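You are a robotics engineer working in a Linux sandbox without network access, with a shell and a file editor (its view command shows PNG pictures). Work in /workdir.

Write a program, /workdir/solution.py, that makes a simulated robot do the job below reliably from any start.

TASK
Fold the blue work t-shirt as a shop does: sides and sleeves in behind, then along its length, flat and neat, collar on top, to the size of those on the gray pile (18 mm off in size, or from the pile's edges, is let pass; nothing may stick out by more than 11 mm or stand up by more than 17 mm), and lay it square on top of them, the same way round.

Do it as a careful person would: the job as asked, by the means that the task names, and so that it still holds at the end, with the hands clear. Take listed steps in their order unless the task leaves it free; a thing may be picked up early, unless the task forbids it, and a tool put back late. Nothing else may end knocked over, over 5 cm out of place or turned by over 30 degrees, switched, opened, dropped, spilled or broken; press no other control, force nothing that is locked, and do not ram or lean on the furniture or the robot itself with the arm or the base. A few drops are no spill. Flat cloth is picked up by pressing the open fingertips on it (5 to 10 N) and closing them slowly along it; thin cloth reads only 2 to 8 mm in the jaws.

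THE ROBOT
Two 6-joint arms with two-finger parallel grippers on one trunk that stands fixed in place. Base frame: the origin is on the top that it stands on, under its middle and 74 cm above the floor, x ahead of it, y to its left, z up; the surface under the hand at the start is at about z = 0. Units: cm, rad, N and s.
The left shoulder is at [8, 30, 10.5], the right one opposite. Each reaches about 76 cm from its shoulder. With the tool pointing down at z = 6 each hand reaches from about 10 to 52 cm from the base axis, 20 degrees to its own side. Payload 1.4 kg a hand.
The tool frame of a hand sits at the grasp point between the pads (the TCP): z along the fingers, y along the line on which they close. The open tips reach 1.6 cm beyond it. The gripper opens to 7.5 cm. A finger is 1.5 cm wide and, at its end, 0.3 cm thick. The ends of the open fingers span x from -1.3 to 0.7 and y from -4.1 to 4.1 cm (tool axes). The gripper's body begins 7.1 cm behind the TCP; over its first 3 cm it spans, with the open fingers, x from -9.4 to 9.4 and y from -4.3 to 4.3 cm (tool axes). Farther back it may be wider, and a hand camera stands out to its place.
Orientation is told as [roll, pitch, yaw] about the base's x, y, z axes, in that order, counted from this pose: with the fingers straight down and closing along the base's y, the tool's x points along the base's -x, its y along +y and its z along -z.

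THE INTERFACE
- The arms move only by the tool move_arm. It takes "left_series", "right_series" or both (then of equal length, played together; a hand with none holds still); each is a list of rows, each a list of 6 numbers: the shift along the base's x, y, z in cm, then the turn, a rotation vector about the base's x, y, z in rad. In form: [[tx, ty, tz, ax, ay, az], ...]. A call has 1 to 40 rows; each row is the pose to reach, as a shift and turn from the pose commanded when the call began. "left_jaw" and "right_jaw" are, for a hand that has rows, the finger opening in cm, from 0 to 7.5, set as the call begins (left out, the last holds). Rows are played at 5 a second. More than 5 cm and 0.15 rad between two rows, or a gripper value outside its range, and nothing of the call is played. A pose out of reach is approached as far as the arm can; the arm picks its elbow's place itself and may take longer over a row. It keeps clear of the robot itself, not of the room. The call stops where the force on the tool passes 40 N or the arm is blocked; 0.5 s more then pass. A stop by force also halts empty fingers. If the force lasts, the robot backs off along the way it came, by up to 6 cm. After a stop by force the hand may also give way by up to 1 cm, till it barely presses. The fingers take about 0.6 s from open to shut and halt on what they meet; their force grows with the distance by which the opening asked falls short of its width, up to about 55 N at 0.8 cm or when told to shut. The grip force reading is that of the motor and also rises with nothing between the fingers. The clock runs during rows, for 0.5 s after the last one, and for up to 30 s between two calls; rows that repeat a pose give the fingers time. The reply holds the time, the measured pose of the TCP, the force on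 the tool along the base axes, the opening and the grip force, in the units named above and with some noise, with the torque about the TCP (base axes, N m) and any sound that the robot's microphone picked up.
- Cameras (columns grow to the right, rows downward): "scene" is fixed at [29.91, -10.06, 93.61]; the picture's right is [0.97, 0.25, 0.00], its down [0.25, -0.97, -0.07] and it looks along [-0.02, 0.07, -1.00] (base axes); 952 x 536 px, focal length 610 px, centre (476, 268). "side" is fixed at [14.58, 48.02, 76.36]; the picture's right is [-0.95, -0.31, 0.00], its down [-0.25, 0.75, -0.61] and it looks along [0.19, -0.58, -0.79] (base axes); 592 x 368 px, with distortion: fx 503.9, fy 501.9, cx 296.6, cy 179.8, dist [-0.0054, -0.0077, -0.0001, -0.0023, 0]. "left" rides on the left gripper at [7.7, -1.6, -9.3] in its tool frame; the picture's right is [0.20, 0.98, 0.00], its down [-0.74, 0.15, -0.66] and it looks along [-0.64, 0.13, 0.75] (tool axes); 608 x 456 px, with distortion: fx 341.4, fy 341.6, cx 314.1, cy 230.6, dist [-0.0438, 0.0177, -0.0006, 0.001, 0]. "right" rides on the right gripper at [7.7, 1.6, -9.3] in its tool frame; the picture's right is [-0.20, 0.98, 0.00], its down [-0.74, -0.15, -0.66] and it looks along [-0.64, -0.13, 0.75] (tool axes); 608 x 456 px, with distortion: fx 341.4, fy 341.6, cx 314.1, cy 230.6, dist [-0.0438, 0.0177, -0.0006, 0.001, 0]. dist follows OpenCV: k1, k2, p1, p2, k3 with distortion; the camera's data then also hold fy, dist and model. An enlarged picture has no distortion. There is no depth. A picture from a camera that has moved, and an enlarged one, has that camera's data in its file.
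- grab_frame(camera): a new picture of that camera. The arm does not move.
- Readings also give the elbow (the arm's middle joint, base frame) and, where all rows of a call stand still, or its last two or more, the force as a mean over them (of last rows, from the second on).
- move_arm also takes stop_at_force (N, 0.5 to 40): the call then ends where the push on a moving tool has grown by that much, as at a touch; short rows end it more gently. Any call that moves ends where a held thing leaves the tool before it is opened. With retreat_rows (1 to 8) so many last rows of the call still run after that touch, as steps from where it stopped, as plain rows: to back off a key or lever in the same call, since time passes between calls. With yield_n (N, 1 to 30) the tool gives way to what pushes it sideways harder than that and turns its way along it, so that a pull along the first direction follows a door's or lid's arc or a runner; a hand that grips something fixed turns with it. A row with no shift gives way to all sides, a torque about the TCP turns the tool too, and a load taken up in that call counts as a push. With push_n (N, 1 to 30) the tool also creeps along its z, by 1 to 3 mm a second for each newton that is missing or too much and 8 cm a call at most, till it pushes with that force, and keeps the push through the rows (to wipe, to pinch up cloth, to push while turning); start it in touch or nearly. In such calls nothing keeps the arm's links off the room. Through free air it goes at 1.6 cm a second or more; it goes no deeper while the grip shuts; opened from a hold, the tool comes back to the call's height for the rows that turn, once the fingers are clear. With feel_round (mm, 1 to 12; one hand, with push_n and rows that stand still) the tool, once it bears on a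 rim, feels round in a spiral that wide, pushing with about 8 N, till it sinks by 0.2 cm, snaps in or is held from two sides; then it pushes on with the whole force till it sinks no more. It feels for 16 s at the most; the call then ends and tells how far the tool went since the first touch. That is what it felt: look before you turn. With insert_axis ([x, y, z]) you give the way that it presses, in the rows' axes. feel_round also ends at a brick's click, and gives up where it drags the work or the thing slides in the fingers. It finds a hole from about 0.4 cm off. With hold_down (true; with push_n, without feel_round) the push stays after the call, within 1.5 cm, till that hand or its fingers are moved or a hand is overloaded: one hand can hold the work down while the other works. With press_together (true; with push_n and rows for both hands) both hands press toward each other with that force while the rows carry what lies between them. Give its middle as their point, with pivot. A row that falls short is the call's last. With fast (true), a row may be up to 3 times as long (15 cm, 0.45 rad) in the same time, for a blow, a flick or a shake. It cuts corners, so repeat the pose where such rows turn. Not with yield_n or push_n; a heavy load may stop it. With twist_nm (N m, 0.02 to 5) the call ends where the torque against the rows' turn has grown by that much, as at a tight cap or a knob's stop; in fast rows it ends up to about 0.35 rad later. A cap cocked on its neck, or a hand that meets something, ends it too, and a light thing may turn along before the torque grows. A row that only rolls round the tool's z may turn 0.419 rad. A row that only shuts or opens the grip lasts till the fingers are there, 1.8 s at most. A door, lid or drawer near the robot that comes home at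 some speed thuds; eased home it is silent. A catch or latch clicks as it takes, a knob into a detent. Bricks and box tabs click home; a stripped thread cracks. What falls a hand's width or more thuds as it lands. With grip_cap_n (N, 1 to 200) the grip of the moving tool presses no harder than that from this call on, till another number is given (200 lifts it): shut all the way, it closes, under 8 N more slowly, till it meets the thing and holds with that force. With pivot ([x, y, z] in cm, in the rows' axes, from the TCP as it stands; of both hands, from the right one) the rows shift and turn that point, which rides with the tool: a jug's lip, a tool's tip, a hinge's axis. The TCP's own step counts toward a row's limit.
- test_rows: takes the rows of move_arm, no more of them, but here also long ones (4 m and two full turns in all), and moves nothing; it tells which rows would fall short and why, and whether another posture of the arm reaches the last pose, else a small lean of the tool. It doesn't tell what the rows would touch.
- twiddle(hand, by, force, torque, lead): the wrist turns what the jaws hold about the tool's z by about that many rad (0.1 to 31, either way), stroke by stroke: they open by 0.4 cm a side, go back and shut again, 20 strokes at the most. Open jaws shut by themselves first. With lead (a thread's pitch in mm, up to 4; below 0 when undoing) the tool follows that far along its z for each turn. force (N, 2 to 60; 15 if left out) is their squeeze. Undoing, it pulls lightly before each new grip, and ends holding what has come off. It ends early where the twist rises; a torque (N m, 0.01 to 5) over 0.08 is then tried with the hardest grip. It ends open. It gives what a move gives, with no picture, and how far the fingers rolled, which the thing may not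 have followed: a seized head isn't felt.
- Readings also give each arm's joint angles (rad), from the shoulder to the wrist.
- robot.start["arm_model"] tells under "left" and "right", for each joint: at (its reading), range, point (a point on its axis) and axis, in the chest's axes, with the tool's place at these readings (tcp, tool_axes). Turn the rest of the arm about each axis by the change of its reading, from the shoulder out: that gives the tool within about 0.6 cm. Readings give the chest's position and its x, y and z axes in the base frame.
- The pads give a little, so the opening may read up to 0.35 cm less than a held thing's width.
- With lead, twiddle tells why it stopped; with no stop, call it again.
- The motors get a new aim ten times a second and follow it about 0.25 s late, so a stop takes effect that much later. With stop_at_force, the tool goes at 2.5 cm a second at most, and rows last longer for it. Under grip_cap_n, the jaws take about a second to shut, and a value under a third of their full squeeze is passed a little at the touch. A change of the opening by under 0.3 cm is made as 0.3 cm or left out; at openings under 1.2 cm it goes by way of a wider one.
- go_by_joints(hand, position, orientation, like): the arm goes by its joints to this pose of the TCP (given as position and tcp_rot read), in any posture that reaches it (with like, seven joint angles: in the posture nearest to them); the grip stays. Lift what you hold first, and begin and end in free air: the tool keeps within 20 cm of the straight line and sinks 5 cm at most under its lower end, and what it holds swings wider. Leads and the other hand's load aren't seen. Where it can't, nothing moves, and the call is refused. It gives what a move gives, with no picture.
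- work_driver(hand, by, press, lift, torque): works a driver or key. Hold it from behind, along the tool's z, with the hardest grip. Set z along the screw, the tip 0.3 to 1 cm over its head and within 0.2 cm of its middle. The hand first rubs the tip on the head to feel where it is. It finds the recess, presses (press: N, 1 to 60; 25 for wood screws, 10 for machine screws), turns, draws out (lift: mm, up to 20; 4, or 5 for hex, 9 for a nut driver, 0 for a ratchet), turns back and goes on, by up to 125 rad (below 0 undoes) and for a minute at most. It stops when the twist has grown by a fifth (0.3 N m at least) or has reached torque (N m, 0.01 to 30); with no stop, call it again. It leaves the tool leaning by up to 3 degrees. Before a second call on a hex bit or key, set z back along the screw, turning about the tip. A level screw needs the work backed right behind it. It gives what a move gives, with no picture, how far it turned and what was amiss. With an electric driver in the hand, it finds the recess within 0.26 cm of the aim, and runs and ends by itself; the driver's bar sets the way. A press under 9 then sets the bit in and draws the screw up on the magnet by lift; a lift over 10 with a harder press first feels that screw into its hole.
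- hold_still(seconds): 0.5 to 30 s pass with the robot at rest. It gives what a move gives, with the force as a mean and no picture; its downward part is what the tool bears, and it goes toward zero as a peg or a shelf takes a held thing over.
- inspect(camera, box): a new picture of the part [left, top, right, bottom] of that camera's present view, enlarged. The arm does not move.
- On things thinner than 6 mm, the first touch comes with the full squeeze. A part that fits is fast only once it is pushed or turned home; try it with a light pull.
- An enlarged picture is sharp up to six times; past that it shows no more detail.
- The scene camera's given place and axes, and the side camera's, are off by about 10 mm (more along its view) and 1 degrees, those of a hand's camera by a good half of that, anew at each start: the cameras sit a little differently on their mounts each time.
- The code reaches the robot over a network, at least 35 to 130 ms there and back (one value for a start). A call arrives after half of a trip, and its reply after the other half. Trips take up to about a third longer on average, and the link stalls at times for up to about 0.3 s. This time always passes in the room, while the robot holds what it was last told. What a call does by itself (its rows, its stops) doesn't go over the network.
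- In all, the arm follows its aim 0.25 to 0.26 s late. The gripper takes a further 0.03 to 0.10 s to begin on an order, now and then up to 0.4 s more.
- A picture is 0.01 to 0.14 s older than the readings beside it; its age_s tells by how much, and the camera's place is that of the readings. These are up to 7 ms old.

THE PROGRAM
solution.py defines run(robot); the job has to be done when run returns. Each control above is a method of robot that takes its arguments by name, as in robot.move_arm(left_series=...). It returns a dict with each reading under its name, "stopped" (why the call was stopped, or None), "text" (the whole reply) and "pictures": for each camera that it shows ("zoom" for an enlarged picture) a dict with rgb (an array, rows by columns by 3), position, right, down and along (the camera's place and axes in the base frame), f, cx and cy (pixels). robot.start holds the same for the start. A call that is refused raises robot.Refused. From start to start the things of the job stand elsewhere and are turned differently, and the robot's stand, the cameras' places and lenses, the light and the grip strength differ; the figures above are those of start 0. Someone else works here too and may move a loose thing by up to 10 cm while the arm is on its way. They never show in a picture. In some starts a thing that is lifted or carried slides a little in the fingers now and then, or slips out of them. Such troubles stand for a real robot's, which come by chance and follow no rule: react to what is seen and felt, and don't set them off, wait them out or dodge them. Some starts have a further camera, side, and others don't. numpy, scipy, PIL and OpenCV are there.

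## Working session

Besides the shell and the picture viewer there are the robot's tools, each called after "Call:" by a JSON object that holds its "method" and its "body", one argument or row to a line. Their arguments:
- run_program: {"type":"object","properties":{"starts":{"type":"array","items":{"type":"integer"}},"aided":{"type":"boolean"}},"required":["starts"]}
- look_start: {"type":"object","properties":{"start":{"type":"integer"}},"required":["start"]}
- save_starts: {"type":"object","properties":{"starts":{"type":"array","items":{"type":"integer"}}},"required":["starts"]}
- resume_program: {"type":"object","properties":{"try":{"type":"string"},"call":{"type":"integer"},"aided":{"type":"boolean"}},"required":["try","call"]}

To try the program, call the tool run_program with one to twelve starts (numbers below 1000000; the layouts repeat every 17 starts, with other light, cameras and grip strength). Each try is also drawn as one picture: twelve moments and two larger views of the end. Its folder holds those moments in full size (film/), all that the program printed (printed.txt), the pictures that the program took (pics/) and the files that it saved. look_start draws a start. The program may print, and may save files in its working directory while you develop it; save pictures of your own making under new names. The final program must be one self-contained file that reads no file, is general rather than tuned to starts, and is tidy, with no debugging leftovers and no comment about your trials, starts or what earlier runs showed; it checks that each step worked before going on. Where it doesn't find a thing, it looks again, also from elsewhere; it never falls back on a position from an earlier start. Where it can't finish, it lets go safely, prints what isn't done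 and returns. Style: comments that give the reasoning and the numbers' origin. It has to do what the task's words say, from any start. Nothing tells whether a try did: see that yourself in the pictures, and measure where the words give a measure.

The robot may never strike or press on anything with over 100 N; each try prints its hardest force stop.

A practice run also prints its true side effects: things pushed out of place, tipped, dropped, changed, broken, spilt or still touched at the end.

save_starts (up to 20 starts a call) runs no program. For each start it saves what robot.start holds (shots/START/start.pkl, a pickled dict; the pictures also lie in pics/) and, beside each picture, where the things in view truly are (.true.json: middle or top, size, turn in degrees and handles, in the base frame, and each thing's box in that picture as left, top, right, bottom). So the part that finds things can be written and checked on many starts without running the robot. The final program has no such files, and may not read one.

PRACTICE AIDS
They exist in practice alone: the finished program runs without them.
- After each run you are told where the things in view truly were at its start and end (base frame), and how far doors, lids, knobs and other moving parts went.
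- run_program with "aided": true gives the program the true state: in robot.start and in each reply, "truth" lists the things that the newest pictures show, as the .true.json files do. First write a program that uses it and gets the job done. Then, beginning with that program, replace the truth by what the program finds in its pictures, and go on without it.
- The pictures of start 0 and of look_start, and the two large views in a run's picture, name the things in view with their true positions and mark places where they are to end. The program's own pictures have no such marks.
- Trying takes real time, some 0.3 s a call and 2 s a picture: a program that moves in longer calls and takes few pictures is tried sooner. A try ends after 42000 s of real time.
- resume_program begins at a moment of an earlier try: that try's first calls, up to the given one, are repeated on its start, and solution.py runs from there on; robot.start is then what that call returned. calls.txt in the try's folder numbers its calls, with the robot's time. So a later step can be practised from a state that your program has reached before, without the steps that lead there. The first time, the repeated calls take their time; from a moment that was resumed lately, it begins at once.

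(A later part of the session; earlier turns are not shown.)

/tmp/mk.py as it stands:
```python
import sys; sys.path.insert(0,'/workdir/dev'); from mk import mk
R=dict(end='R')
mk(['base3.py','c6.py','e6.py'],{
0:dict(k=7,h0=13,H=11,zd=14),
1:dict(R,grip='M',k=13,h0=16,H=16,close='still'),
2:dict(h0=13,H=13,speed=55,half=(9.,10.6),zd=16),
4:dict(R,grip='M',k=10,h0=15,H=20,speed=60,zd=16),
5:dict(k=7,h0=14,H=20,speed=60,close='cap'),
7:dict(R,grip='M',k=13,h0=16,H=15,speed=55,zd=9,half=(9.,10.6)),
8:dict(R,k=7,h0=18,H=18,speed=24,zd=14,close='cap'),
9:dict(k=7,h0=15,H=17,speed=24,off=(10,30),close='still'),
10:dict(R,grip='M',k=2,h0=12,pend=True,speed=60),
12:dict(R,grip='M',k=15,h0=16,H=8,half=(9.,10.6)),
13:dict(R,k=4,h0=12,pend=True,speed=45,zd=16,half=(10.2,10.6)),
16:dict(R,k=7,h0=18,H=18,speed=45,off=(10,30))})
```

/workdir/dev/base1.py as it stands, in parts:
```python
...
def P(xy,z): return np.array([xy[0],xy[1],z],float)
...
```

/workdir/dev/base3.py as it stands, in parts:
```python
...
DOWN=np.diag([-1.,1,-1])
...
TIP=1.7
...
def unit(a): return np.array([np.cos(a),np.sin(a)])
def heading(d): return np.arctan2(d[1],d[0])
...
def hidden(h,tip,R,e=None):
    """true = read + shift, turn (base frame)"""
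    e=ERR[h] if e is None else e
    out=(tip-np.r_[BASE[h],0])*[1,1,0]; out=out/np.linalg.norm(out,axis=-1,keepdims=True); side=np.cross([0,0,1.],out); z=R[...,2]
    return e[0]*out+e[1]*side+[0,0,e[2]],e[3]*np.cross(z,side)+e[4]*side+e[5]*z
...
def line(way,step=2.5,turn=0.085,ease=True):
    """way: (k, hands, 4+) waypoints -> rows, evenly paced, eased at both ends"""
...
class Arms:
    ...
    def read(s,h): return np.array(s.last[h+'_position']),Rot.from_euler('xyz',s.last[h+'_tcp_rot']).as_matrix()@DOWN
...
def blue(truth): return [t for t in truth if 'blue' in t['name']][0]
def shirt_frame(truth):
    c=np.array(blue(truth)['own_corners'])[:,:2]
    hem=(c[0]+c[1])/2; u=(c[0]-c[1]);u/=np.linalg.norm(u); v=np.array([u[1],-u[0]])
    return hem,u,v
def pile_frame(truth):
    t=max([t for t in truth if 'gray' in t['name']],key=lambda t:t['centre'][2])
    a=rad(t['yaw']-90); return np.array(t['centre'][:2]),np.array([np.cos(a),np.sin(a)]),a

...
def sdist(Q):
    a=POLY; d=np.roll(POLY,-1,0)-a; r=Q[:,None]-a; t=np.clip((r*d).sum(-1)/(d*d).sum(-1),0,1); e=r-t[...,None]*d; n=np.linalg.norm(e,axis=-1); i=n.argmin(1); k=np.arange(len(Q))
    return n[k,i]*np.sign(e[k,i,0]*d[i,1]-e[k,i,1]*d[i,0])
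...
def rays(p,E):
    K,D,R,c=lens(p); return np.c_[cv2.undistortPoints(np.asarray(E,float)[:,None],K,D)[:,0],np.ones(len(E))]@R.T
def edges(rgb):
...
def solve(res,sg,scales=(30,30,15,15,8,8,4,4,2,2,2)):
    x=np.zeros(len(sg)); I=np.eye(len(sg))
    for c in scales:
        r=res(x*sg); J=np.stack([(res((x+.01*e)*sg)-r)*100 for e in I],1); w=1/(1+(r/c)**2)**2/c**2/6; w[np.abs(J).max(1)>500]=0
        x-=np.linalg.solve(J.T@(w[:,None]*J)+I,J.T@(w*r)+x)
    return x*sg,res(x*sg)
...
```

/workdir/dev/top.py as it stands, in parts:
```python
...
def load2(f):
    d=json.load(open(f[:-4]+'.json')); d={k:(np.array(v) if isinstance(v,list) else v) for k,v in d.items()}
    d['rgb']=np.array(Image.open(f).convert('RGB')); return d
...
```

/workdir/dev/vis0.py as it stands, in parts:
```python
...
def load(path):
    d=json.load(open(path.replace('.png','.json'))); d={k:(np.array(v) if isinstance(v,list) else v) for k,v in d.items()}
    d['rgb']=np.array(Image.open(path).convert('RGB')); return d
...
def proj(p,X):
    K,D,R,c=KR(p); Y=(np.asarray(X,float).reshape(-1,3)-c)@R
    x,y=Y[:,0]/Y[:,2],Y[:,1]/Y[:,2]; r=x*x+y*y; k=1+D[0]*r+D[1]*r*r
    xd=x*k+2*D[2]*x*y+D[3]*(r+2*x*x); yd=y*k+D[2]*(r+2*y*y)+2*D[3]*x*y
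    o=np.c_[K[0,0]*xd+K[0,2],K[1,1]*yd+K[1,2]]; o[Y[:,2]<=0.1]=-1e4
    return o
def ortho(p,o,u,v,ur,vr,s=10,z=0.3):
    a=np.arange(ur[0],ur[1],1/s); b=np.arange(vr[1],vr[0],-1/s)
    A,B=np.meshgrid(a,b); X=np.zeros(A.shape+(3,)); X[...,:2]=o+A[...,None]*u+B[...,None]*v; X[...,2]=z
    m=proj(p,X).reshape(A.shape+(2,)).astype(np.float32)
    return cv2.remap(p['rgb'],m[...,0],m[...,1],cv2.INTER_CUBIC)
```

```bash
cd /workdir; ls runs | head -80; ls runs/007_start7 | head -150; cat dev/mont.py dev/top.py dev/mk.py
```

```text
002_start0
003_start1
003_start14
003_start15
003_start2
003_start6
003_start9
004_start0
004_start1
004_start11
004_start12
004_start13
004_start16
004_start19
004_start2
004_start4
004_start5
004_start7
004_start8
005_start0
005_start1
005_start10
005_start12
005_start13
005_start16
005_start2
005_start4
005_start5
005_start7
005_start8
005_start9
006_start0
006_start1
006_start12
006_start16
006_start19
006_start2
006_start4
006_start5
007_start0
007_start1
007_start10
007_start12
007_start13
007_start16
007_start2
007_start4
007_start5
007_start7
007_start8
007_start9
a0_left.jpg
a0_left.json
a0_right.jpg
a0_right.json
a1_left.jpg
a1_left.json
a1_right.jpg
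a1_right.json
a2_scene.jpg
a2_scene.json
a2_side.jpg
a2_side.json
a3_scene.jpg
a3_scene.json
a3_side.jpg
a3_side.json
a9_scene.jpg
a9_scene.json
a9_side.jpg
a9_side.json
b0_left.jpg
b0_left.json
b0_right.jpg
b0_right.json
b1_left.jpg
b1_left.json
b1_right.jpg
b1_right.json
b2_scene.jpg
b2_scene.json
b2_side.jpg
b2_side.json
b3_scene.jpg
b3_scene.json
b3_side.jpg
b3_side.json
b9_scene.jpg
b9_scene.json
b9_side.jpg
b9_side.json
c0_left.jpg
c0_left.json
c0_right.jpg
c0_right.json
c1_left.jpg
c1_left.json
c1_right.jpg
c1_right.json
c2_left.jpg
c2_left.json
c2_right.jpg
c2_right.json
c2_scene.jpg
c2_scene.json
c2_side.jpg
c2_side.json
c3_left.jpg
c3_left.json
c3_right.jpg
c3_right.json
c3_scene.jpg
c3_scene.json
c3_side.jpg
c3_side.json
c4_left.jpg
c4_left.json
c4_right.jpg
c4_right.json
c4_scene.jpg
c4_scene.json
c4_side.jpg
c4_side.json
c9_scene.jpg
c9_scene.json
c9_side.jpg
c9_side.json
calls.txt
d0_left.jpg
d0_left.json
d1_left.jpg
d1_left.json
d2_left.jpg
d2_left.json
d2_right.jpg
d2_right.json
d2_scene.jpg
d2_scene.json
d2_side.jpg
d2_side.json
d3_left.jpg
d3_left.json
d3_right.jpg
d3_right.json
d3_scene.jpg
d3_scene.json
d3_side.jpg
d3_side.json
d4_left.jpg
d4_left.json
d4_right.jpg
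d4_right.json
d4_scene.jpg
d4_scene.json
d4_side.jpg
d4_side.json
d5_left.jpg
d5_left.json
d5_right.jpg
d5_right.json
d5_scene.jpg
d5_scene.json
d5_side.jpg
d5_side.json
e0_left.jpg
e0_left.json
e0_right.jpg
e0_right.json
e0_side.jpg
e0_side.json
e1_left.jpg
e1_left.json
e1_scene.jpg
e1_scene.json
e1_side.jpg
e1_side.json
film
film.png
log.txt
pics
printed.txt
solution.py
v_left.jpg
v_left.json
v_right.jpg
v_right.json
import sys,glob
from PIL import Image, ImageDraw
# usage: mont.py out cols width files...
out,cols,w=sys.argv[1],int(sys.argv[2]),int(sys.argv[3]); fs=sys.argv[4:]
ims=[Image.open(f).convert('RGB') for f in fs]
ims=[i.resize((w,int(i.height*w/i.width)),Image.LANCZOS) for i in ims]
rows=[ims[i:i+cols] for i in range(0,len(ims),cols)]
M=Image.new('RGB',(w*cols,sum(max(i.height for i in r) for r in rows)));y=0;k=0
for r in rows:
    for j,i in enumerate(r):
        ImageDraw.Draw(i).text((3,3),'/'.join(fs[k].split('/')[-2:])[4:-4],fill=(255,0,0));k+=1
        M.paste(i,(j*w,y))
    y+=max(i.height for i in r)
M.save(out)
# top.py out cols scale x0 x1 y0 y1 z files... : rectified views (up = +x, left = +y)
import sys; sys.path.insert(0,'/workdir/dev')
from vis0 import *
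def load2(f):
    d=json.load(open(f[:-4]+'.json')); d={k:(np.array(v) if isinstance(v,list) else v) for k,v in d.items()}
    d['rgb']=np.array(Image.open(f).convert('RGB')); return d
if __name__=='__main__':
    out,cols,s=sys.argv[1],int(sys.argv[2]),float(sys.argv[3]); x0,x1,y0,y1,z=map(float,sys.argv[4:9]); ims=[]
    for f in sys.argv[9:]:
        im=ortho(load2(f),np.zeros(2),np.array([0,-1.]),np.array([1.,0]),(-y1,-y0),(x0,x1),s=s,z=z)
        cv2.putText(im,'/'.join(f.split('/')[-2:])[4:-10],(3,14),0,.5,(255,0,0),1); ims.append(im)
    while len(ims)%cols: ims.append(0*ims[0])
    Image.fromarray(np.vstack([np.hstack(ims[i:i+cols]) for i in range(0,len(ims),cols)])).save(out)
import sys,pickle,json,os
def mk(files,var):
    V={}
    for s,d in var.items():
        k=round(float(json.load(open(f'/workdir/shots/{s}/pics/000_scene.json'))['position'][0]),1); assert k not in V; V[k]=d
    open('/workdir/solution.py','w').write(''.join(open('/workdir/dev/'+f).read() for f in files)+f'VAR={V!r}\n')
    print(list(var))
```

```bash
cd /workdir; python3 dev/mont.py /tmp/m.png 4 480 runs/007_start7/{b9,c2,c3,c4,c9,d2,d3,d4,d5,e0}_side.jpg runs/007_start7/e0_left.jpg runs/007_start7/e1_left.jpg; cat runs/007_start7/printed.txt | tail -20; python3 -c "
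import json
d=json.load(open('runs/007_start7/e1_scene.json'))
for t in d['truth']: print(t)
"
```

```text
{'name': 'blue work t-shirt', 'centre': [43.8, 44.1, 5.1], 'corners': [[53.0, 36.2, 5.3], [52.8, 55.5, 6.9], [33.7, 55.2, 0.1], [34.6, 30.7, 5.4]], 'top_z': 8.6, 'own_corners': [[36.3, 36.7, 5.1], [34.1, 43.6, 5.1], [37.7, 42.1, 5.3], [35.3, 43.1, 5.3]], 'lies_open': 0.29, 'neck': [31.5, 45.3, 4.3]}
{'name': 'folded gray t-shirt', 'centre': [44.1, 41.0, 3.1], 'size': [21.5, 24.4, 2.1], 'yaw': 109.0, 'tilt': 0, 'foot_top_z': [2.1, 4.1]}
{'name': 'folded gray t-shirt', 'centre': [43.2, 39.7, 1.0], 'size': [21.5, 24.4, 2.1], 'yaw': 106.0, 'tilt': 0, 'foot_top_z': [-0.2, 2.2]}
```

View /tmp/m.png

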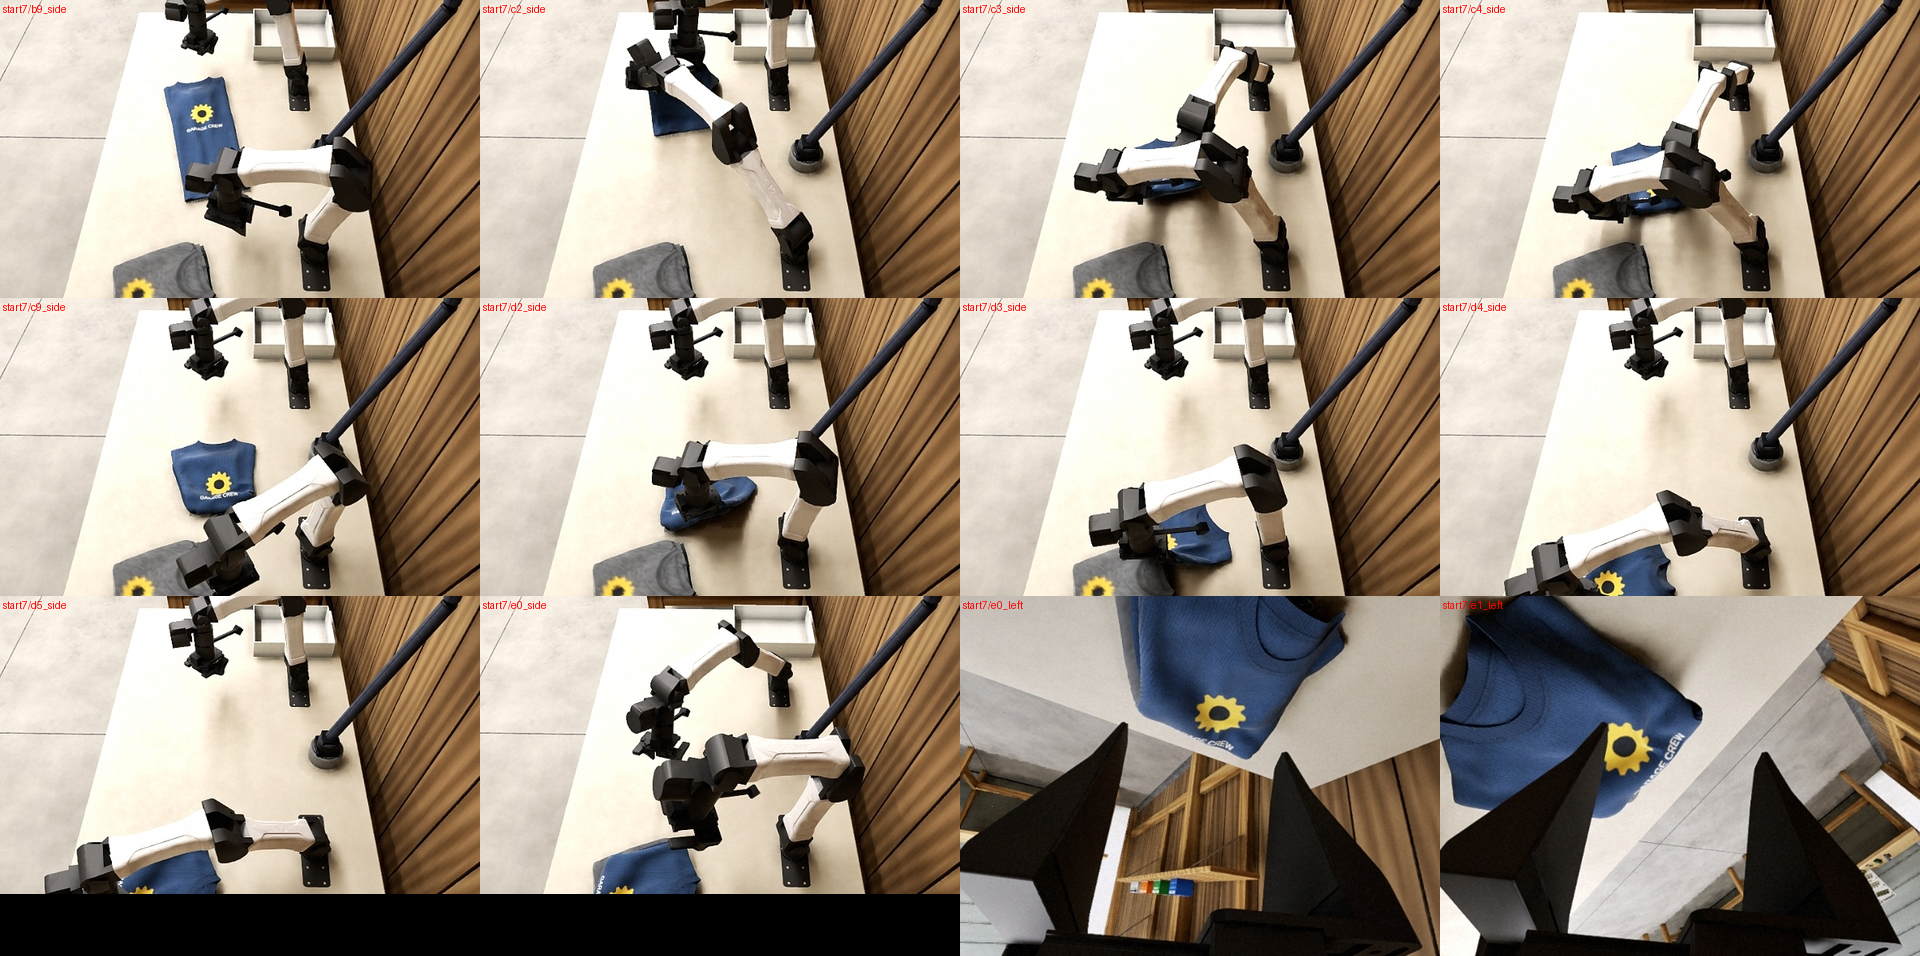

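```bash
cd /workdir; python3 dev/mont.py /tmp/m.png 4 480 runs/007_start7/{d2,d3,d4,d5}_scene.jpg runs/007_start7/{d2,d3,d4,d5}_left.jpg runs/007_start7/{d0,d1}_left.jpg runs/007_start7/e0_right.jpg runs/007_start7/c9_scene.jpg; grep -A2 -E "^\[.*\] (c|d) " runs/007_start7/log.txt | cut -c1-170 | grep -v TRUTH | grep -v '^--' | head -60
```

```text
[39] c above t=50.3 real=1778 stopped=None
     left [44.48 -5.55  3.05] [-3.  4. 27.] err [-0.84  1.81 -0.45] [-1.3  3.6 -3. ] F [-7.7, 9.5, -2.6] w 5.95 g 0.0
     right [ 29.71 -12.55   3.53] [11. -2. 30.] err [ 0.36 -1.41  0.03] [-2.2 -2.  -0.1] F [1.3, -3.7, 1.9] w 6.0 g 0.0
[40] c touch t=51.5 real=1816 stopped=None
     left [45.44 -5.86  1.24] [-4.  4. 30.] err [0.12 1.5  1.44] [-2.2  3.8 -0. ] F [2.9, 1.2, 6.5] w 5.95 g 0.1
     right [ 30.43 -12.35   0.81] [10. -2. 32.] err [ 1.08 -1.21  1.01] [-3.2 -1.9  2.3] F [-0.5, -6.1, 8.9] w 5.98 g 0.0
[41] c press t=52.3 real=1847 stopped=None
     left [45.48 -5.89  1.13] [-4.  4. 30.] err [0.17 1.47 1.91] [-2.3  3.6  0.1] F [1.3, 1.4, 8.4] w 5.95 g 0.2
     right [ 30.44 -12.35   0.77] [10. -2. 32.] err [ 1.09 -1.21  1.1 ] [-3.2 -1.9  2.3] F [-0.4, -6.1, 9.9] w 5.98 g 0.1
[44] c close t=55.7 real=2016 stopped=None
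     left [45.86 -7.29  1.11] [-2. -0. 32.] err [0.54 0.08 1.98] [-0.1 -0.4  1.9] F [-2.3, 4.2, 4.7] w 0.36 g 57.7
     right [ 30.61 -10.78   0.75] [12.  0. 33.] err [1.26 0.35 1.19] [-1.   0.3  3.3] F [-0.5, -1.9, 4.8] w 0.48 g 58.1
[47] c leg0 t=59.2 real=2231 stopped=None
     left [ 47.8  -19.79  15.15] [ -1. -41.  29.] err [-0.12  0.31 -0.85] [ 0.2  0.8 -1.1] F [0.2, 0.7, -0.9] w 0.31 g 57.7
     right [ 32.92 -23.57  16.01] [13. -0.  6.] err [0.18 0.13 0.01] [-0.4 -0.1  0.3] F [-1.9, 0.8, -2.2] w 0.48 g 57.6
[52] c leg1 t=61.2 real=2323 stopped=None
     left [39.5  14.63  6.72] [ -1. -28.  -1.] err [-0.14 -0.25 -0.28] [ 0.2  0.5 -1.1] F [2.6, -0.1, 0.6] w 0.31 g 57.6
     right [24.77 10.99  7.21] [13. -0.  6.] err [ 0.31 -0.31  0.21] [-0.1 -0.   0. ] F [-4.4, -7.6, -5.0] w 0.48 g 58.1
[57] c leg2 t=63.3 real=2432 stopped=None
     left [38.7  18.53  2.39] [ -2. -25.  -6.] err [ 0.01 -0.39  0.19] [-0.1 -0.8  0.1] F [-0.1, -0.6, -0.3] w 0.31 g 58.0
     right [23.89 15.12  2.61] [13.  0.  7.] err [ 0.38 -0.21  0.41] [-0.4  0.3  0.6] F [-3.4, -9.6, -2.0] w 0.48 g 57.5
[62] c open t=65.0 real=2500 stopped=None
     left [38.61 18.78  2.14] [ -2. -24.  -6.] err [-0.08 -0.13 -0.06] [-0.1 -0.2 -0. ] F [-0.5, -0.2, 0.7] w 4.54 g 0.1
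     right [23.86 15.14  2.64] [13.  0.  7.] err [ 0.36 -0.19  0.44] [-0.3  0.4  0.5] F [-0.5, -2.5, -0.3] w 4.49 g 0.1
[63] c park t=68.3 real=2539 stopped=None
     left [24.06 40.05 10.99] [30. -0. -0.] err [ 0.06  0.05 -0.01] [-0.1 -0.1 -0.4] F [-1.5, -1.6, -1.3] w 4.54 g 0.0
     right [ 34.15 -25.77  10.04] [50.  0. -0.] err [0.15 0.23 0.04] [-0.1  0.1 -0.4] F [0.6, 1.6, 0.3] w 4.49 g 0.1
[66] d above t=70.6 real=2552 stopped=None
     left [23.89 14.54  3.86] [49.  0. -0.] err [-0.   -0.05 -0.14] [-0.2  0.1 -0.2] F [-0.8, 1.2, 1.4] w 5.52 g 0.1
[67] d touch t=71.8 real=2580 stopped=None
     left [24.04 14.27  0.82] [49. -1. -0.] err [ 0.16 -0.33  0.52] [-0.3 -0.7 -0.2] F [-0.1, 1.6, 4.9] w 5.52 g 0.0
[68] d press t=72.6 real=2615 stopped=None
     left [24.07 14.24  0.74] [49. -1. -0.] err [ 0.18 -0.35  0.82] [-0.3 -0.9 -0.2] F [0.6, 1.4, 6.9] w 5.52 g 0.0
[70] d close t=79.1 real=3058 stopped=None
     left [25.   13.53  0.77] [49. -4. -0.] err [ 1.12 -1.07  0.95] [ 0.2 -3.6 -0.5] F [1.1, -0.2, 6.2] w 0.84 g 12.0
[72] d leg0 t=81.0 real=3133 stopped=None
     left [26.91 22.39  8.66] [29. -0. -0.] err [-0.09 -0.16 -0.02] [ 0.1 -0.  -0.1] F [-4.5, 0.1, -2.8] w 0.79 g 10.2
[77] d leg1 t=83.7 real=3231 stopped=None
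     left [33.61 35.75  8.79] [ 2. -0. -0.] err [-0.16 -0.14 -0.21] [ 0.3 -0.4 -0.3] F [-4.2, -2.1, -2.2] w 0.79 g 8.9
[82] d leg2 t=86.6 real=3335 stopped=None
     left [43.81 48.62  7.83] [-20.   1.  -0.] err [-0.23 -0.67  0.03] [ 0.1 -0.9 -0.4] F [3.6, 0.7, 0.9] w 0.79 g 10.0
[87] d leg3 t=88.4 real=3403 stopped=None
     left [51.13 52.01  6.03] [-35.  11.  -0.] err [-0.61 -0.3   0.03] [ 0.7 -1.  -0. ] F [-6.7, -2.0, -1.1] w 0.79 g 9.2
```

View /tmp/m.png

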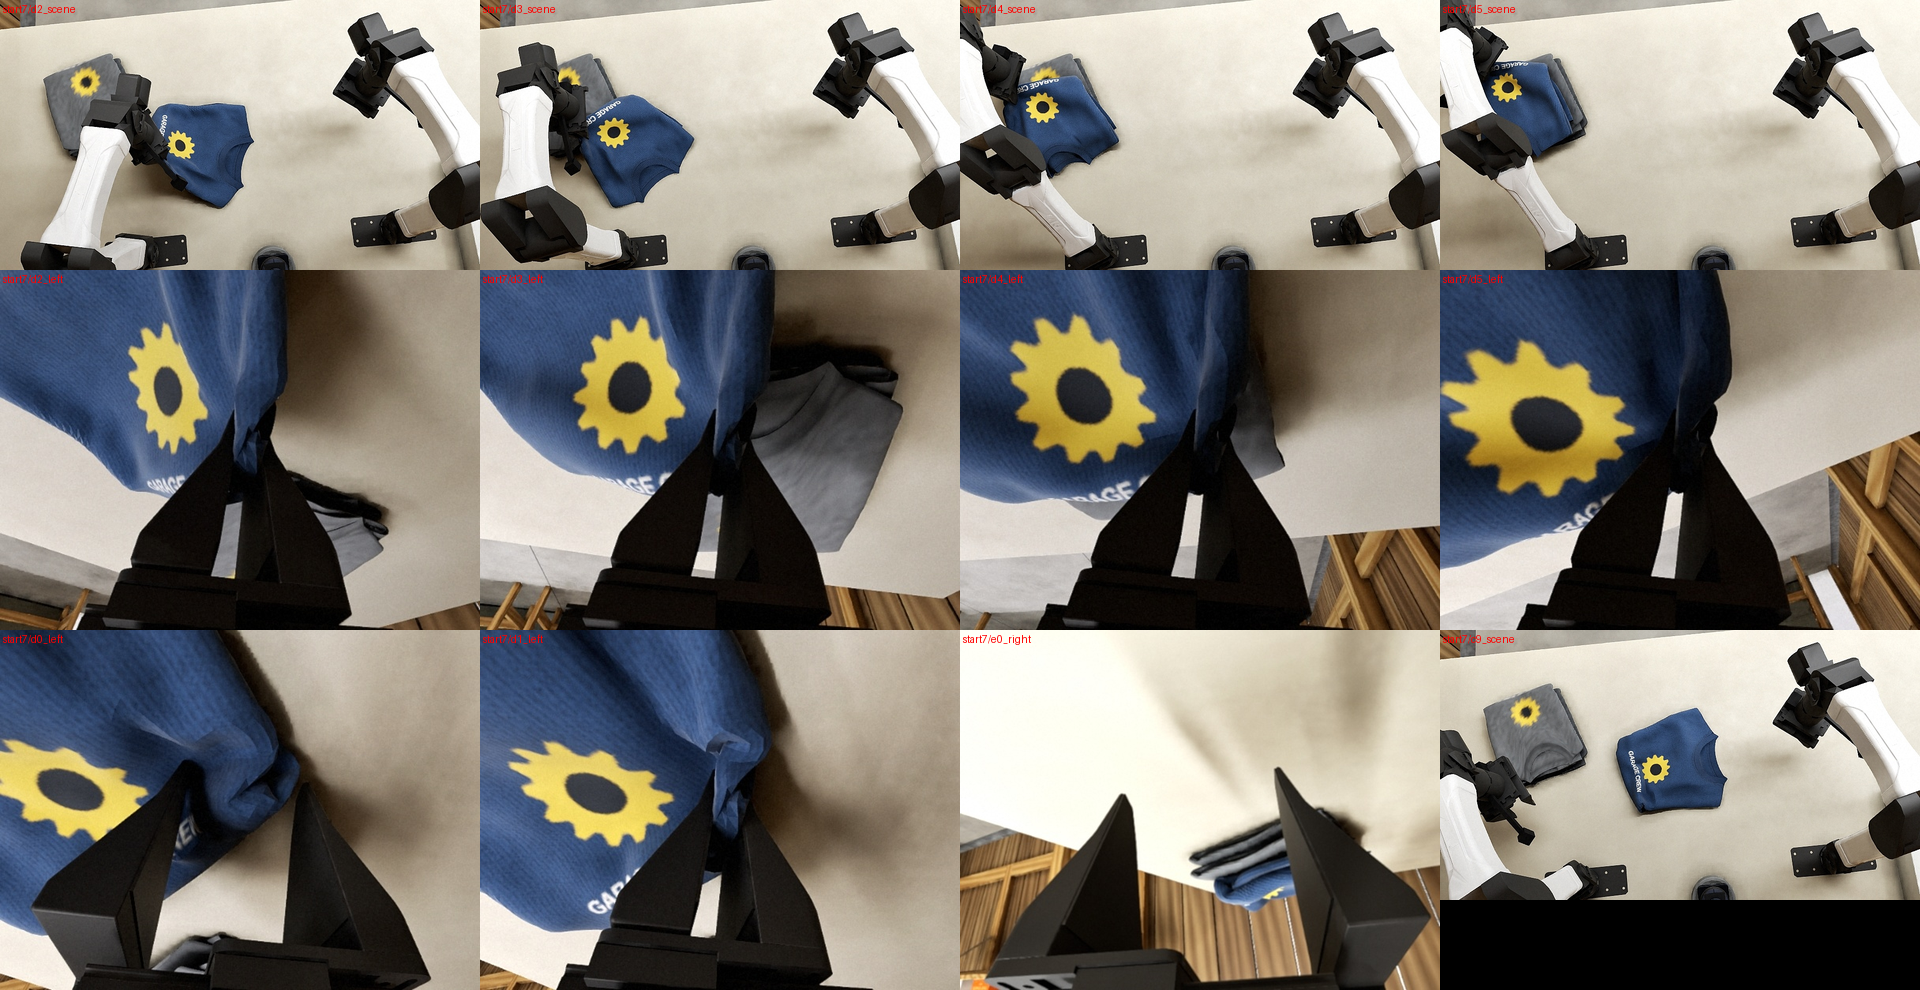

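```bash
cd /workdir; cat dev/vis0.py; cat > /tmp/a.py <<'E'
import json,numpy as np,glob
exec(open('/workdir/dev/base3.py').read())
for n in range(17):
    T=sum([json.load(open(f))['things'] for f in glob.glob(f'/workdir/shots/{n}/pics/000_*.true.json')],[])
    hem,u,v=shirt_frame(T); pc,pd,pa=pile_frame(T); pl=unit(pa+np.pi/2)
    tub=[t for t in T if 'shirt' not in t['name']]
    print(n,'hem',hem,round(np.degrees(heading(u))),'pile',pc,round(np.degrees(pa)),'NR',(pc-12.2*pd-10.75*pl).round(),'FR',(pc+12.2*pd-10.75*pl).round(),[(t['centre'][:2],t.get('size'),t.get('yaw')) for t in tub][:1],len(glob.glob(f'/workdir/shots/{n}/pics/000_side.png')))
E
python3 /tmp/a.py
```

```text
import numpy as np, cv2, json, pickle
from PIL import Image
from scipy.spatial.transform import Rotation as Rot
def load(path):
    d=json.load(open(path.replace('.png','.json'))); d={k:(np.array(v) if isinstance(v,list) else v) for k,v in d.items()}
    d['rgb']=np.array(Image.open(path).convert('RGB')); return d
def KR(p):
    K=np.array([[p['f'],0,p['cx']],[0,p.get('fy',p['f']),p['cy']],[0,0,1.]])
    R=Rot.from_matrix(np.array([p['right'],p['down'],p['along']]).T).as_matrix()
    return K,np.array(p.get('dist',np.zeros(5)),float),R,np.array(p['position'],float)
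def proj(p,X):
    K,D,R,c=KR(p); Y=(np.asarray(X,float).reshape(-1,3)-c)@R
    x,y=Y[:,0]/Y[:,2],Y[:,1]/Y[:,2]; r=x*x+y*y; k=1+D[0]*r+D[1]*r*r
    xd=x*k+2*D[2]*x*y+D[3]*(r+2*x*x); yd=y*k+D[2]*(r+2*y*y)+2*D[3]*x*y
    o=np.c_[K[0,0]*xd+K[0,2],K[1,1]*yd+K[1,2]]; o[Y[:,2]<=0.1]=-1e4
    return o
def ortho(p,o,u,v,ur,vr,s=10,z=0.3):
    a=np.arange(ur[0],ur[1],1/s); b=np.arange(vr[1],vr[0],-1/s)
    A,B=np.meshgrid(a,b); X=np.zeros(A.shape+(3,)); X[...,:2]=o+A[...,None]*u+B[...,None]*v; X[...,2]=z
    m=proj(p,X).reshape(A.shape+(2,)).astype(np.float32)
    return cv2.remap(p['rgb'],m[...,0],m[...,1],cv2.INTER_CUBIC)
0 hem [28.35 15.8 ] 16 pile [43.9 37.5] -10 NR [30. 29.] FR [54. 25.] [([7.0, -56.0], [22.4, 29.4, 7.0], 90.0)] 1
1 hem [25.6  15.85] 19 pile [43.7 41.5] 19 NR [36. 27.] FR [59. 35.] [([7.0, -56.0], [22.4, 29.4, 7.0], 90.0)] 1
2 hem [34.4 15.3] 9 pile [48.3 37.5] 7 NR [38. 25.] FR [62. 28.] [([7.0, -56.0], [22.4, 29.4, 7.0], 90.0)] 1
3 hem [28.95 -6.2 ] 12 pile [42.9 24.5] -14 NR [28. 17.] FR [52. 11.] [] 1
4 hem [30.3 13.1] 14 pile [45.8 37.7] -7 NR [32. 29.] FR [57. 26.] [([7.0, -56.0], [22.4, 29.4, 7.0], 90.0)] 1
5 hem [28.6 15.6] 16 pile [41.1 38.7] 12 NR [31. 26.] FR [55. 31.] [([7.0, -56.0], [22.4, 29.4, 7.0], 90.0)] 1
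6 hem [32.45 -5.3 ] 8 pile [37.7 22.2] -21 NR [22. 17.] FR [45.  8.] [] 1
7 hem [35.15 14.  ] 9 pile [44.1 41. ] 19 NR [36. 27.] FR [59. 35.] [([7.0, -56.0], [22.4, 29.4, 7.0], 90.0)] 1
8 hem [32.5 18.3] 10 pile [44.6 41.4] 28 NR [39. 26.] FR [60. 38.] [([7.0, -56.0], [22.4, 29.4, 7.0], 90.0)] 1
9 hem [27.15 15.35] 17 pile [39.1 40.1] -6 NR [26. 31.] FR [50. 28.] [([7.0, -56.0], [22.4, 29.4, 7.0], 90.0)] 1
10 hem [32.35 13.85] 12 pile [36.2 38.5] -22 NR [21. 33.] FR [43. 24.] [] 1
11 hem [25.65 13.65] 19 pile [45.2 38.1] 0 NR [33. 27.] FR [57. 27.] [([7.0, -56.0], [22.4, 29.4, 7.0], 90.0)] 1
12 hem [35.   19.05] 9 pile [41.9 39.7] 15 NR [33. 26.] FR [56. 32.] [([7.0, -56.0], [22.4, 29.4, 7.0], 90.0)] 1
13 hem [35.7 19.6] 6 pile [45.8 36.9] -7 NR [32. 28.] FR [57. 25.] [([7.0, -56.0], [22.4, 29.4, 7.0], 90.0)] 1
14 hem [25.8  14.75] 19 pile [46.9 41. ] -14 NR [32. 34.] FR [56. 28.] [([7.0, -56.0], [22.4, 29.4, 7.0], 90.0)] 1
15 hem [34.5  15.15] 7 pile [47.3 43. ] -5 NR [34. 33.] FR [59. 31.] [([7.0, -56.0], [22.4, 29.4, 7.0], 90.0)] 1
16 hem [34.4  18.15] 7 pile [42.9 43.2] 26 NR [37. 28.] FR [59. 39.] [([7.0, -56.0], [22.4, 29.4, 7.0], 90.0)] 1
```

```bash
cd /workdir; cat > dev/reg.py <<'E'
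import sys,glob; sys.path.insert(0,'/workdir/dev')
from vis0 import *
from top import load2
exec(open('/workdir/dev/base3.py').read())
def truth0(n): return sum([json.load(open(f))['things'] for f in glob.glob(f'/workdir/shots/{n}/pics/000_*.true.json')],[])
def register(n,cam='scene'):
    p=load(f'/workdir/shots/{n}/pics/000_{cam}.png'); hem,u,v=shirt_frame(truth0(n)); D=rays(p,edges(p['rgb'])); c0=p['position']
    def res(x):
        c=c0+x[:3]; d=Rot.from_rotvec(x[3:]).apply(D); t=(.3-c[2])/d[:,2]; P=c[:2]+d[:,:2]*t[:,None]-hem
        return sdist(np.c_[P@u,P@v])*600/t
    x,r=solve(res,np.array([1,1,2,.015,.015,.015]))
    def fix(q):
        q=dict(q); q['position']=c0+x[:3]
        for k in('right','down','along'): q[k]=Rot.from_rotvec(x[3:]).apply(p[k])
        return q
    return fix
def bluem(rgb):
    f=cv2.GaussianBlur(rgb.astype(np.float32),(0,0),1.0); return (f[...,2]-f[...,0])/(f.sum(2)+30)>.1
def yellow(rgb):
    f=cv2.GaussianBlur(rgb.astype(np.float32),(0,0),1.0); return (f[...,1]-f[...,2])/(f.sum(2)+30)>.17
E
cat > /tmp/a.py <<'E'
exec(open('/workdir/dev/reg.py').read())
ims=[];ims2=[]
for n in (2,7,12,0,1,4,5,8,9,10,16,13):
    fix=register(n); p=fix(load2(f'/workdir/runs/007_start{n}/b9_scene.jpg')); t=blue(p['truth']); hem0,u,v=shirt_frame(truth0(n))
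    C=np.array(t['corners'])[:,:2]; neck=np.array(t['neck'][:2]); hem=C[np.argsort(C@v)[:2]].mean(0); a=heading(neck-hem); v=unit(a); u0=u; u=np.array([-v[1],v[0]])
    im=ortho(p,hem,u,v,(-15,15),(-3,52),z=1.2); m=bluem(im); out=[]
    for vv in (1.5,12,23,34,43):
        k=np.where(m[int((52-vv)*10)])[0]; out.append((round(k[0]/10-15,1),round(k[-1]/10-15,1)) if len(k) else (0,0))
    yy,xx=np.where(yellow(im)[100:350,80:220]); 
    print(n,'hem',hem,'ang',np.degrees([heading(u0),heading(u)]).round(),'w',np.diff(out).ravel(),'c',np.mean(out,1),'gear',round(xx.mean()/10-7,1),round(42-yy.mean()/10,1),'top',t['top_z'],'L',round((neck-hem)@v,1))
    cv2.putText(im,str(n),(3,14),0,.5,(255,0,0),1); ims.append(im)
Image.fromarray(np.vstack([np.hstack(ims[:6]),np.hstack(ims[6:])])).save('/tmp/m.png')
E
timeout 300 python3 /tmp/a.py
```

```text
2 hem [32.9 14.5] ang [ 9. 11.] w [19.  19.  19.3 20.2 21.5] c [0.1  0.3  0.35 0.5  0.65] gear -0.3 31.0 top 2.5 L 46.6
7 hem [32.05 13.1 ] ang [ 9. 13.] w [18.6 18.7 19.4 20.  21. ] c [-0.1   0.15 -0.1   0.1   0.2 ] gear -0.2 31.0 top 2.4 L 47.2
12 hem [32.65 18.65] ang [ 9. 12.] w [18.9 19.6 20.5 21.1 21.8] c [-0.25  0.   -0.05  0.15  0.3 ] gear -0.4 30.9 top 2.1 L 47.0
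0 hem [32.25 16.8 ] ang [16. 12.] w [19.8 18.8 19.2 19.7 20.7] c [-0.1   0.1   0.1   0.15  0.05] gear -0.2 30.7 top 2.4 L 46.9
1 hem [31.05 18.7 ] ang [19. 12.] w [20.1 19.9 20.2 20.9 21.4] c [-0.15 -0.05 -0.2  -0.15  0.  ] gear -0.2 30.7 top 2.4 L 46.9
4 hem [33.5 13.4] ang [14. 10.] w [19.4 19.7 20.1 20.6 21.4] c [-0.3  -0.45 -0.25 -0.1  -0.1 ] gear -0.5 31.0 top 2.5 L 46.9
5 hem [31.85 16.85] ang [16. 11.] w [20.8 20.5 20.6 20.6 21.5] c [0.1  0.45 0.4  0.5  0.85] gear -0.2 30.8 top 2.7 L 46.6
8 hem [32.95 17.5 ] ang [10. 11.] w [20.9 20.  19.6 19.8 20.4] c [-0.15 -0.1  -0.4  -0.2  -0.1 ] gear -0.6 30.7 top 2.6 L 46.9
9 hem [32.55 17.15] ang [17. 11.] w [21.2 20.6 20.7 21.1 21.5] c [ 0.    0.1  -0.05 -0.05 -0.05] gear -0.6 30.7 top 2.2 L 47.0
10 hem [32.75 13.3 ] ang [12. 13.] w [20.1 19.6 20.2 20.5 20.8] c [ 0.05 -0.2  -0.2  -0.25 -0.4 ] gear -0.7 30.9 top 2.4 L 47.3
16 hem [31.35 17.4 ] ang [ 7. 11.] w [20.2 20.  20.3 20.1 20.6] c [-0.1  -0.3  -0.25 -0.05  0.1 ] gear -0.3 30.9 top 2.6 L 47.0
13 hem [31.9  19.05] ang [ 6. 12.] w [20.1 20.  20.  20.2 20.6] c [-0.15 -0.3  -0.1  -0.1  -0.3 ] gear -0.3 30.8 top 2.8 L 46.8
```

View /tmp/m.png

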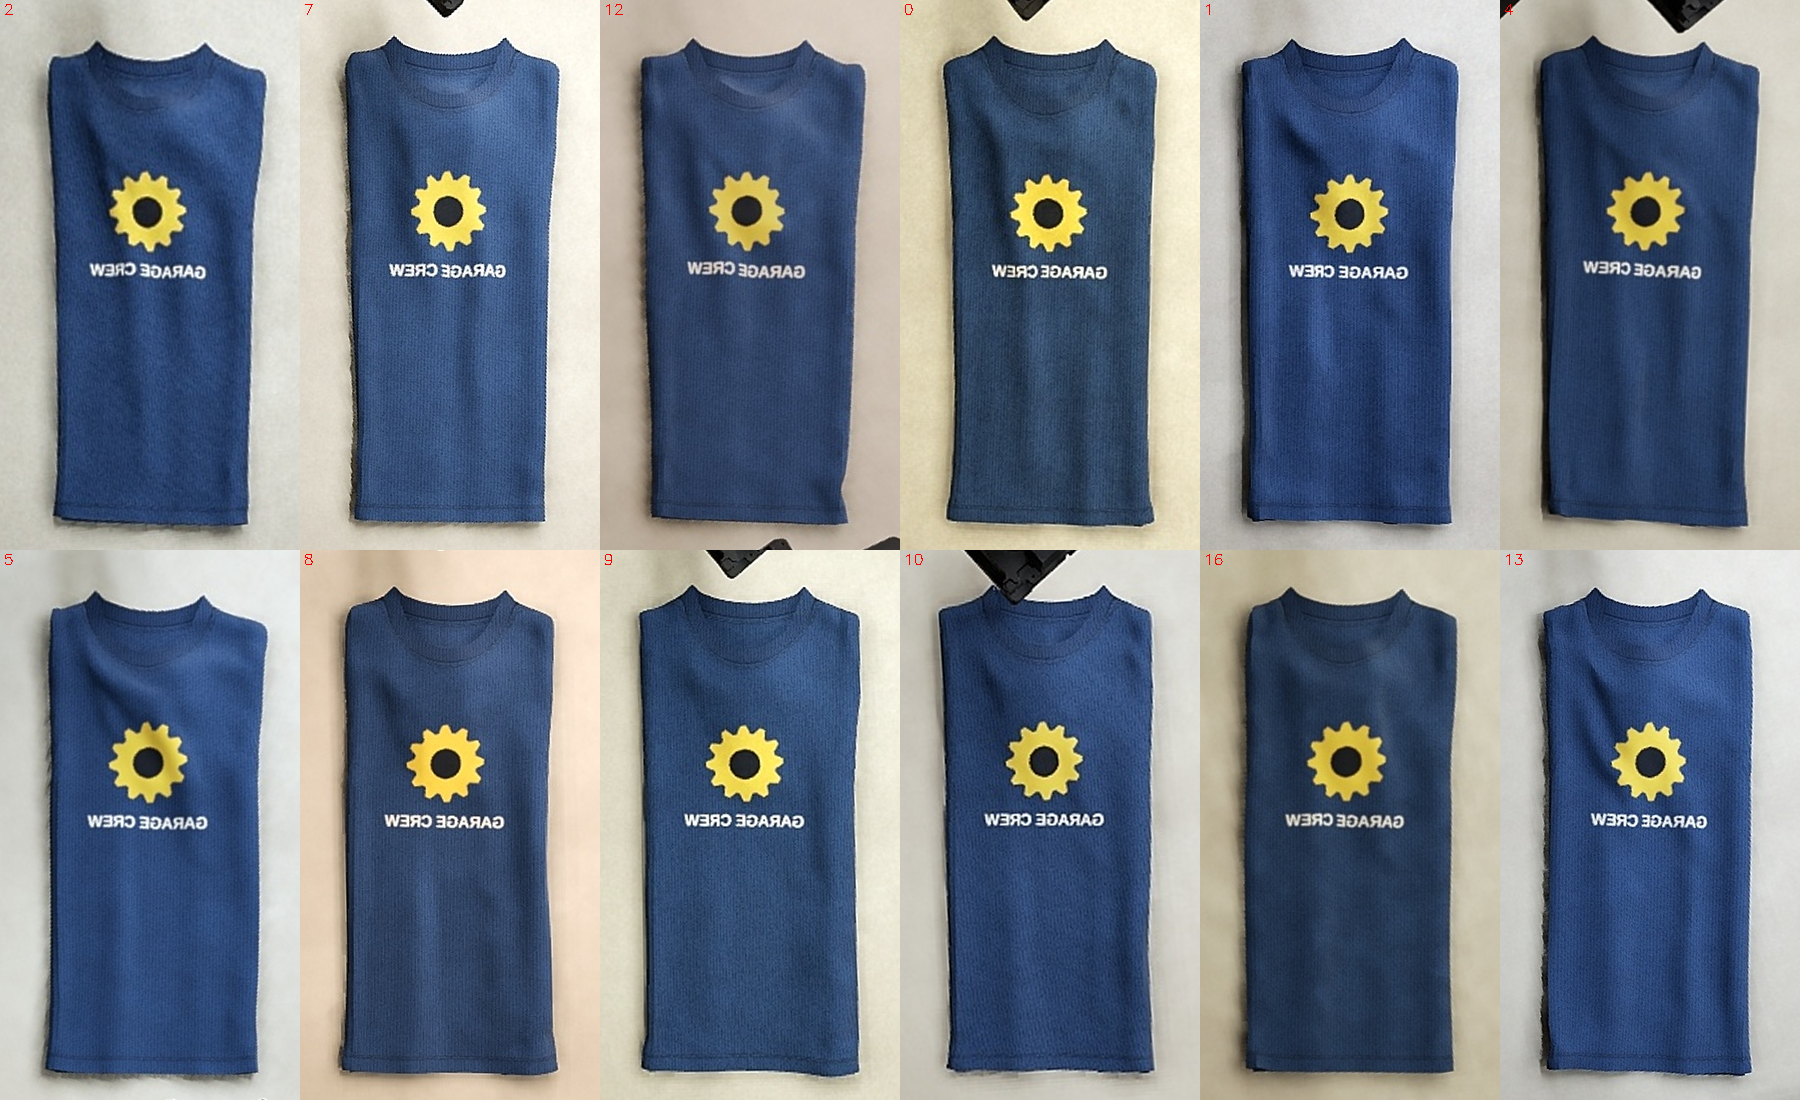

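```bash
cd /workdir; cat > /tmp/a.py <<'E'
exec(open('/workdir/dev/reg.py').read())
ims=[]
for n,tag,cam,h in ((7,'c9','side','right'),(7,'b9','side','left'),(7,'c9','scene','left'),(7,'e1','side','right'),(7,'e1','scene','right'),(16,'e0','side','left'),(16,'c9','side','right'),(7,'c0','side','right')):
    fix=register(n,cam); p=fix(load2(f'/workdir/runs/007_start{n}/{tag}_{cam}.jpg')); r=p['read']
    tcp=np.array(r[h+'_position']); R=Rot.from_euler('xyz',r[h+'_tcp_rot']).as_matrix()@DOWN
    e=np.array(json.load(open(f'/workdir/runs/007_start{n}/c0_{h}.json'))['err']); tip=tcp+TIP*R[:,2]; d,w=hidden(h,tip,R,e); R=Rot.from_rotvec(w).as_matrix()@R; tcp=tip-TIP*R[:,2]
    c=tcp+R@[0,0,-8]; z=(c-p['position'])@p['along']; s=14*z/p['f']; c2=proj(p,c)[0]
    M=np.array([[s,0,240-s*c2[0]],[0,s,240-s*c2[1]]]); im=cv2.warpAffine(p['rgb'],M,(480,480),flags=cv2.INTER_CUBIC); im=(255*(im/255.)**.6).astype(np.uint8)
    P=lambda X: tuple((M@np.r_[proj(p,tcp+R@np.array(X,float))[0],1]).round().astype(int).tolist())
    for zz in (0,-4,-8,-12):
        cv2.line(im,P([-8,0,zz]),P([8,0,zz]),(255,0,0),1); cv2.line(im,P([0,-4,zz]),P([0,4,zz]),(0,200,0),1)
        for xx in (-8,-4,0,4,8): cv2.circle(im,P([xx,0,zz]),2,(255,255,0),-1)
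    ims.append(im)
Image.fromarray(np.vstack([np.hstack(ims[:4]),np.hstack(ims[4:])])).save('/tmp/m.png')
E
timeout 300 python3 /tmp/a.py
```

```text
Traceback (most recent call last):
  File "/tmp/a.py", line 4, in <module>
    fix=register(n,cam); p=fix(load2(f'/workdir/runs/007_start{n}/{tag}_{cam}.jpg')); r=p['read']
                               ~~~~~^^^^^^^^^^^^^^^^^^^^^^^^^^^^^^^^^^^^^^^^^^^^^^^
  File "/workdir/dev/top.py", line 5, in load2
    d=json.load(open(f[:-4]+'.json')); d={k:(np.array(v) if isinstance(v,list) else v) for k,v in d.items()}
                ~~~~^^^^^^^^^^^^^^^^
FileNotFoundError: [Errno 2] No such file or directory: '/workdir/runs/007_start7/c0_side.json'
```

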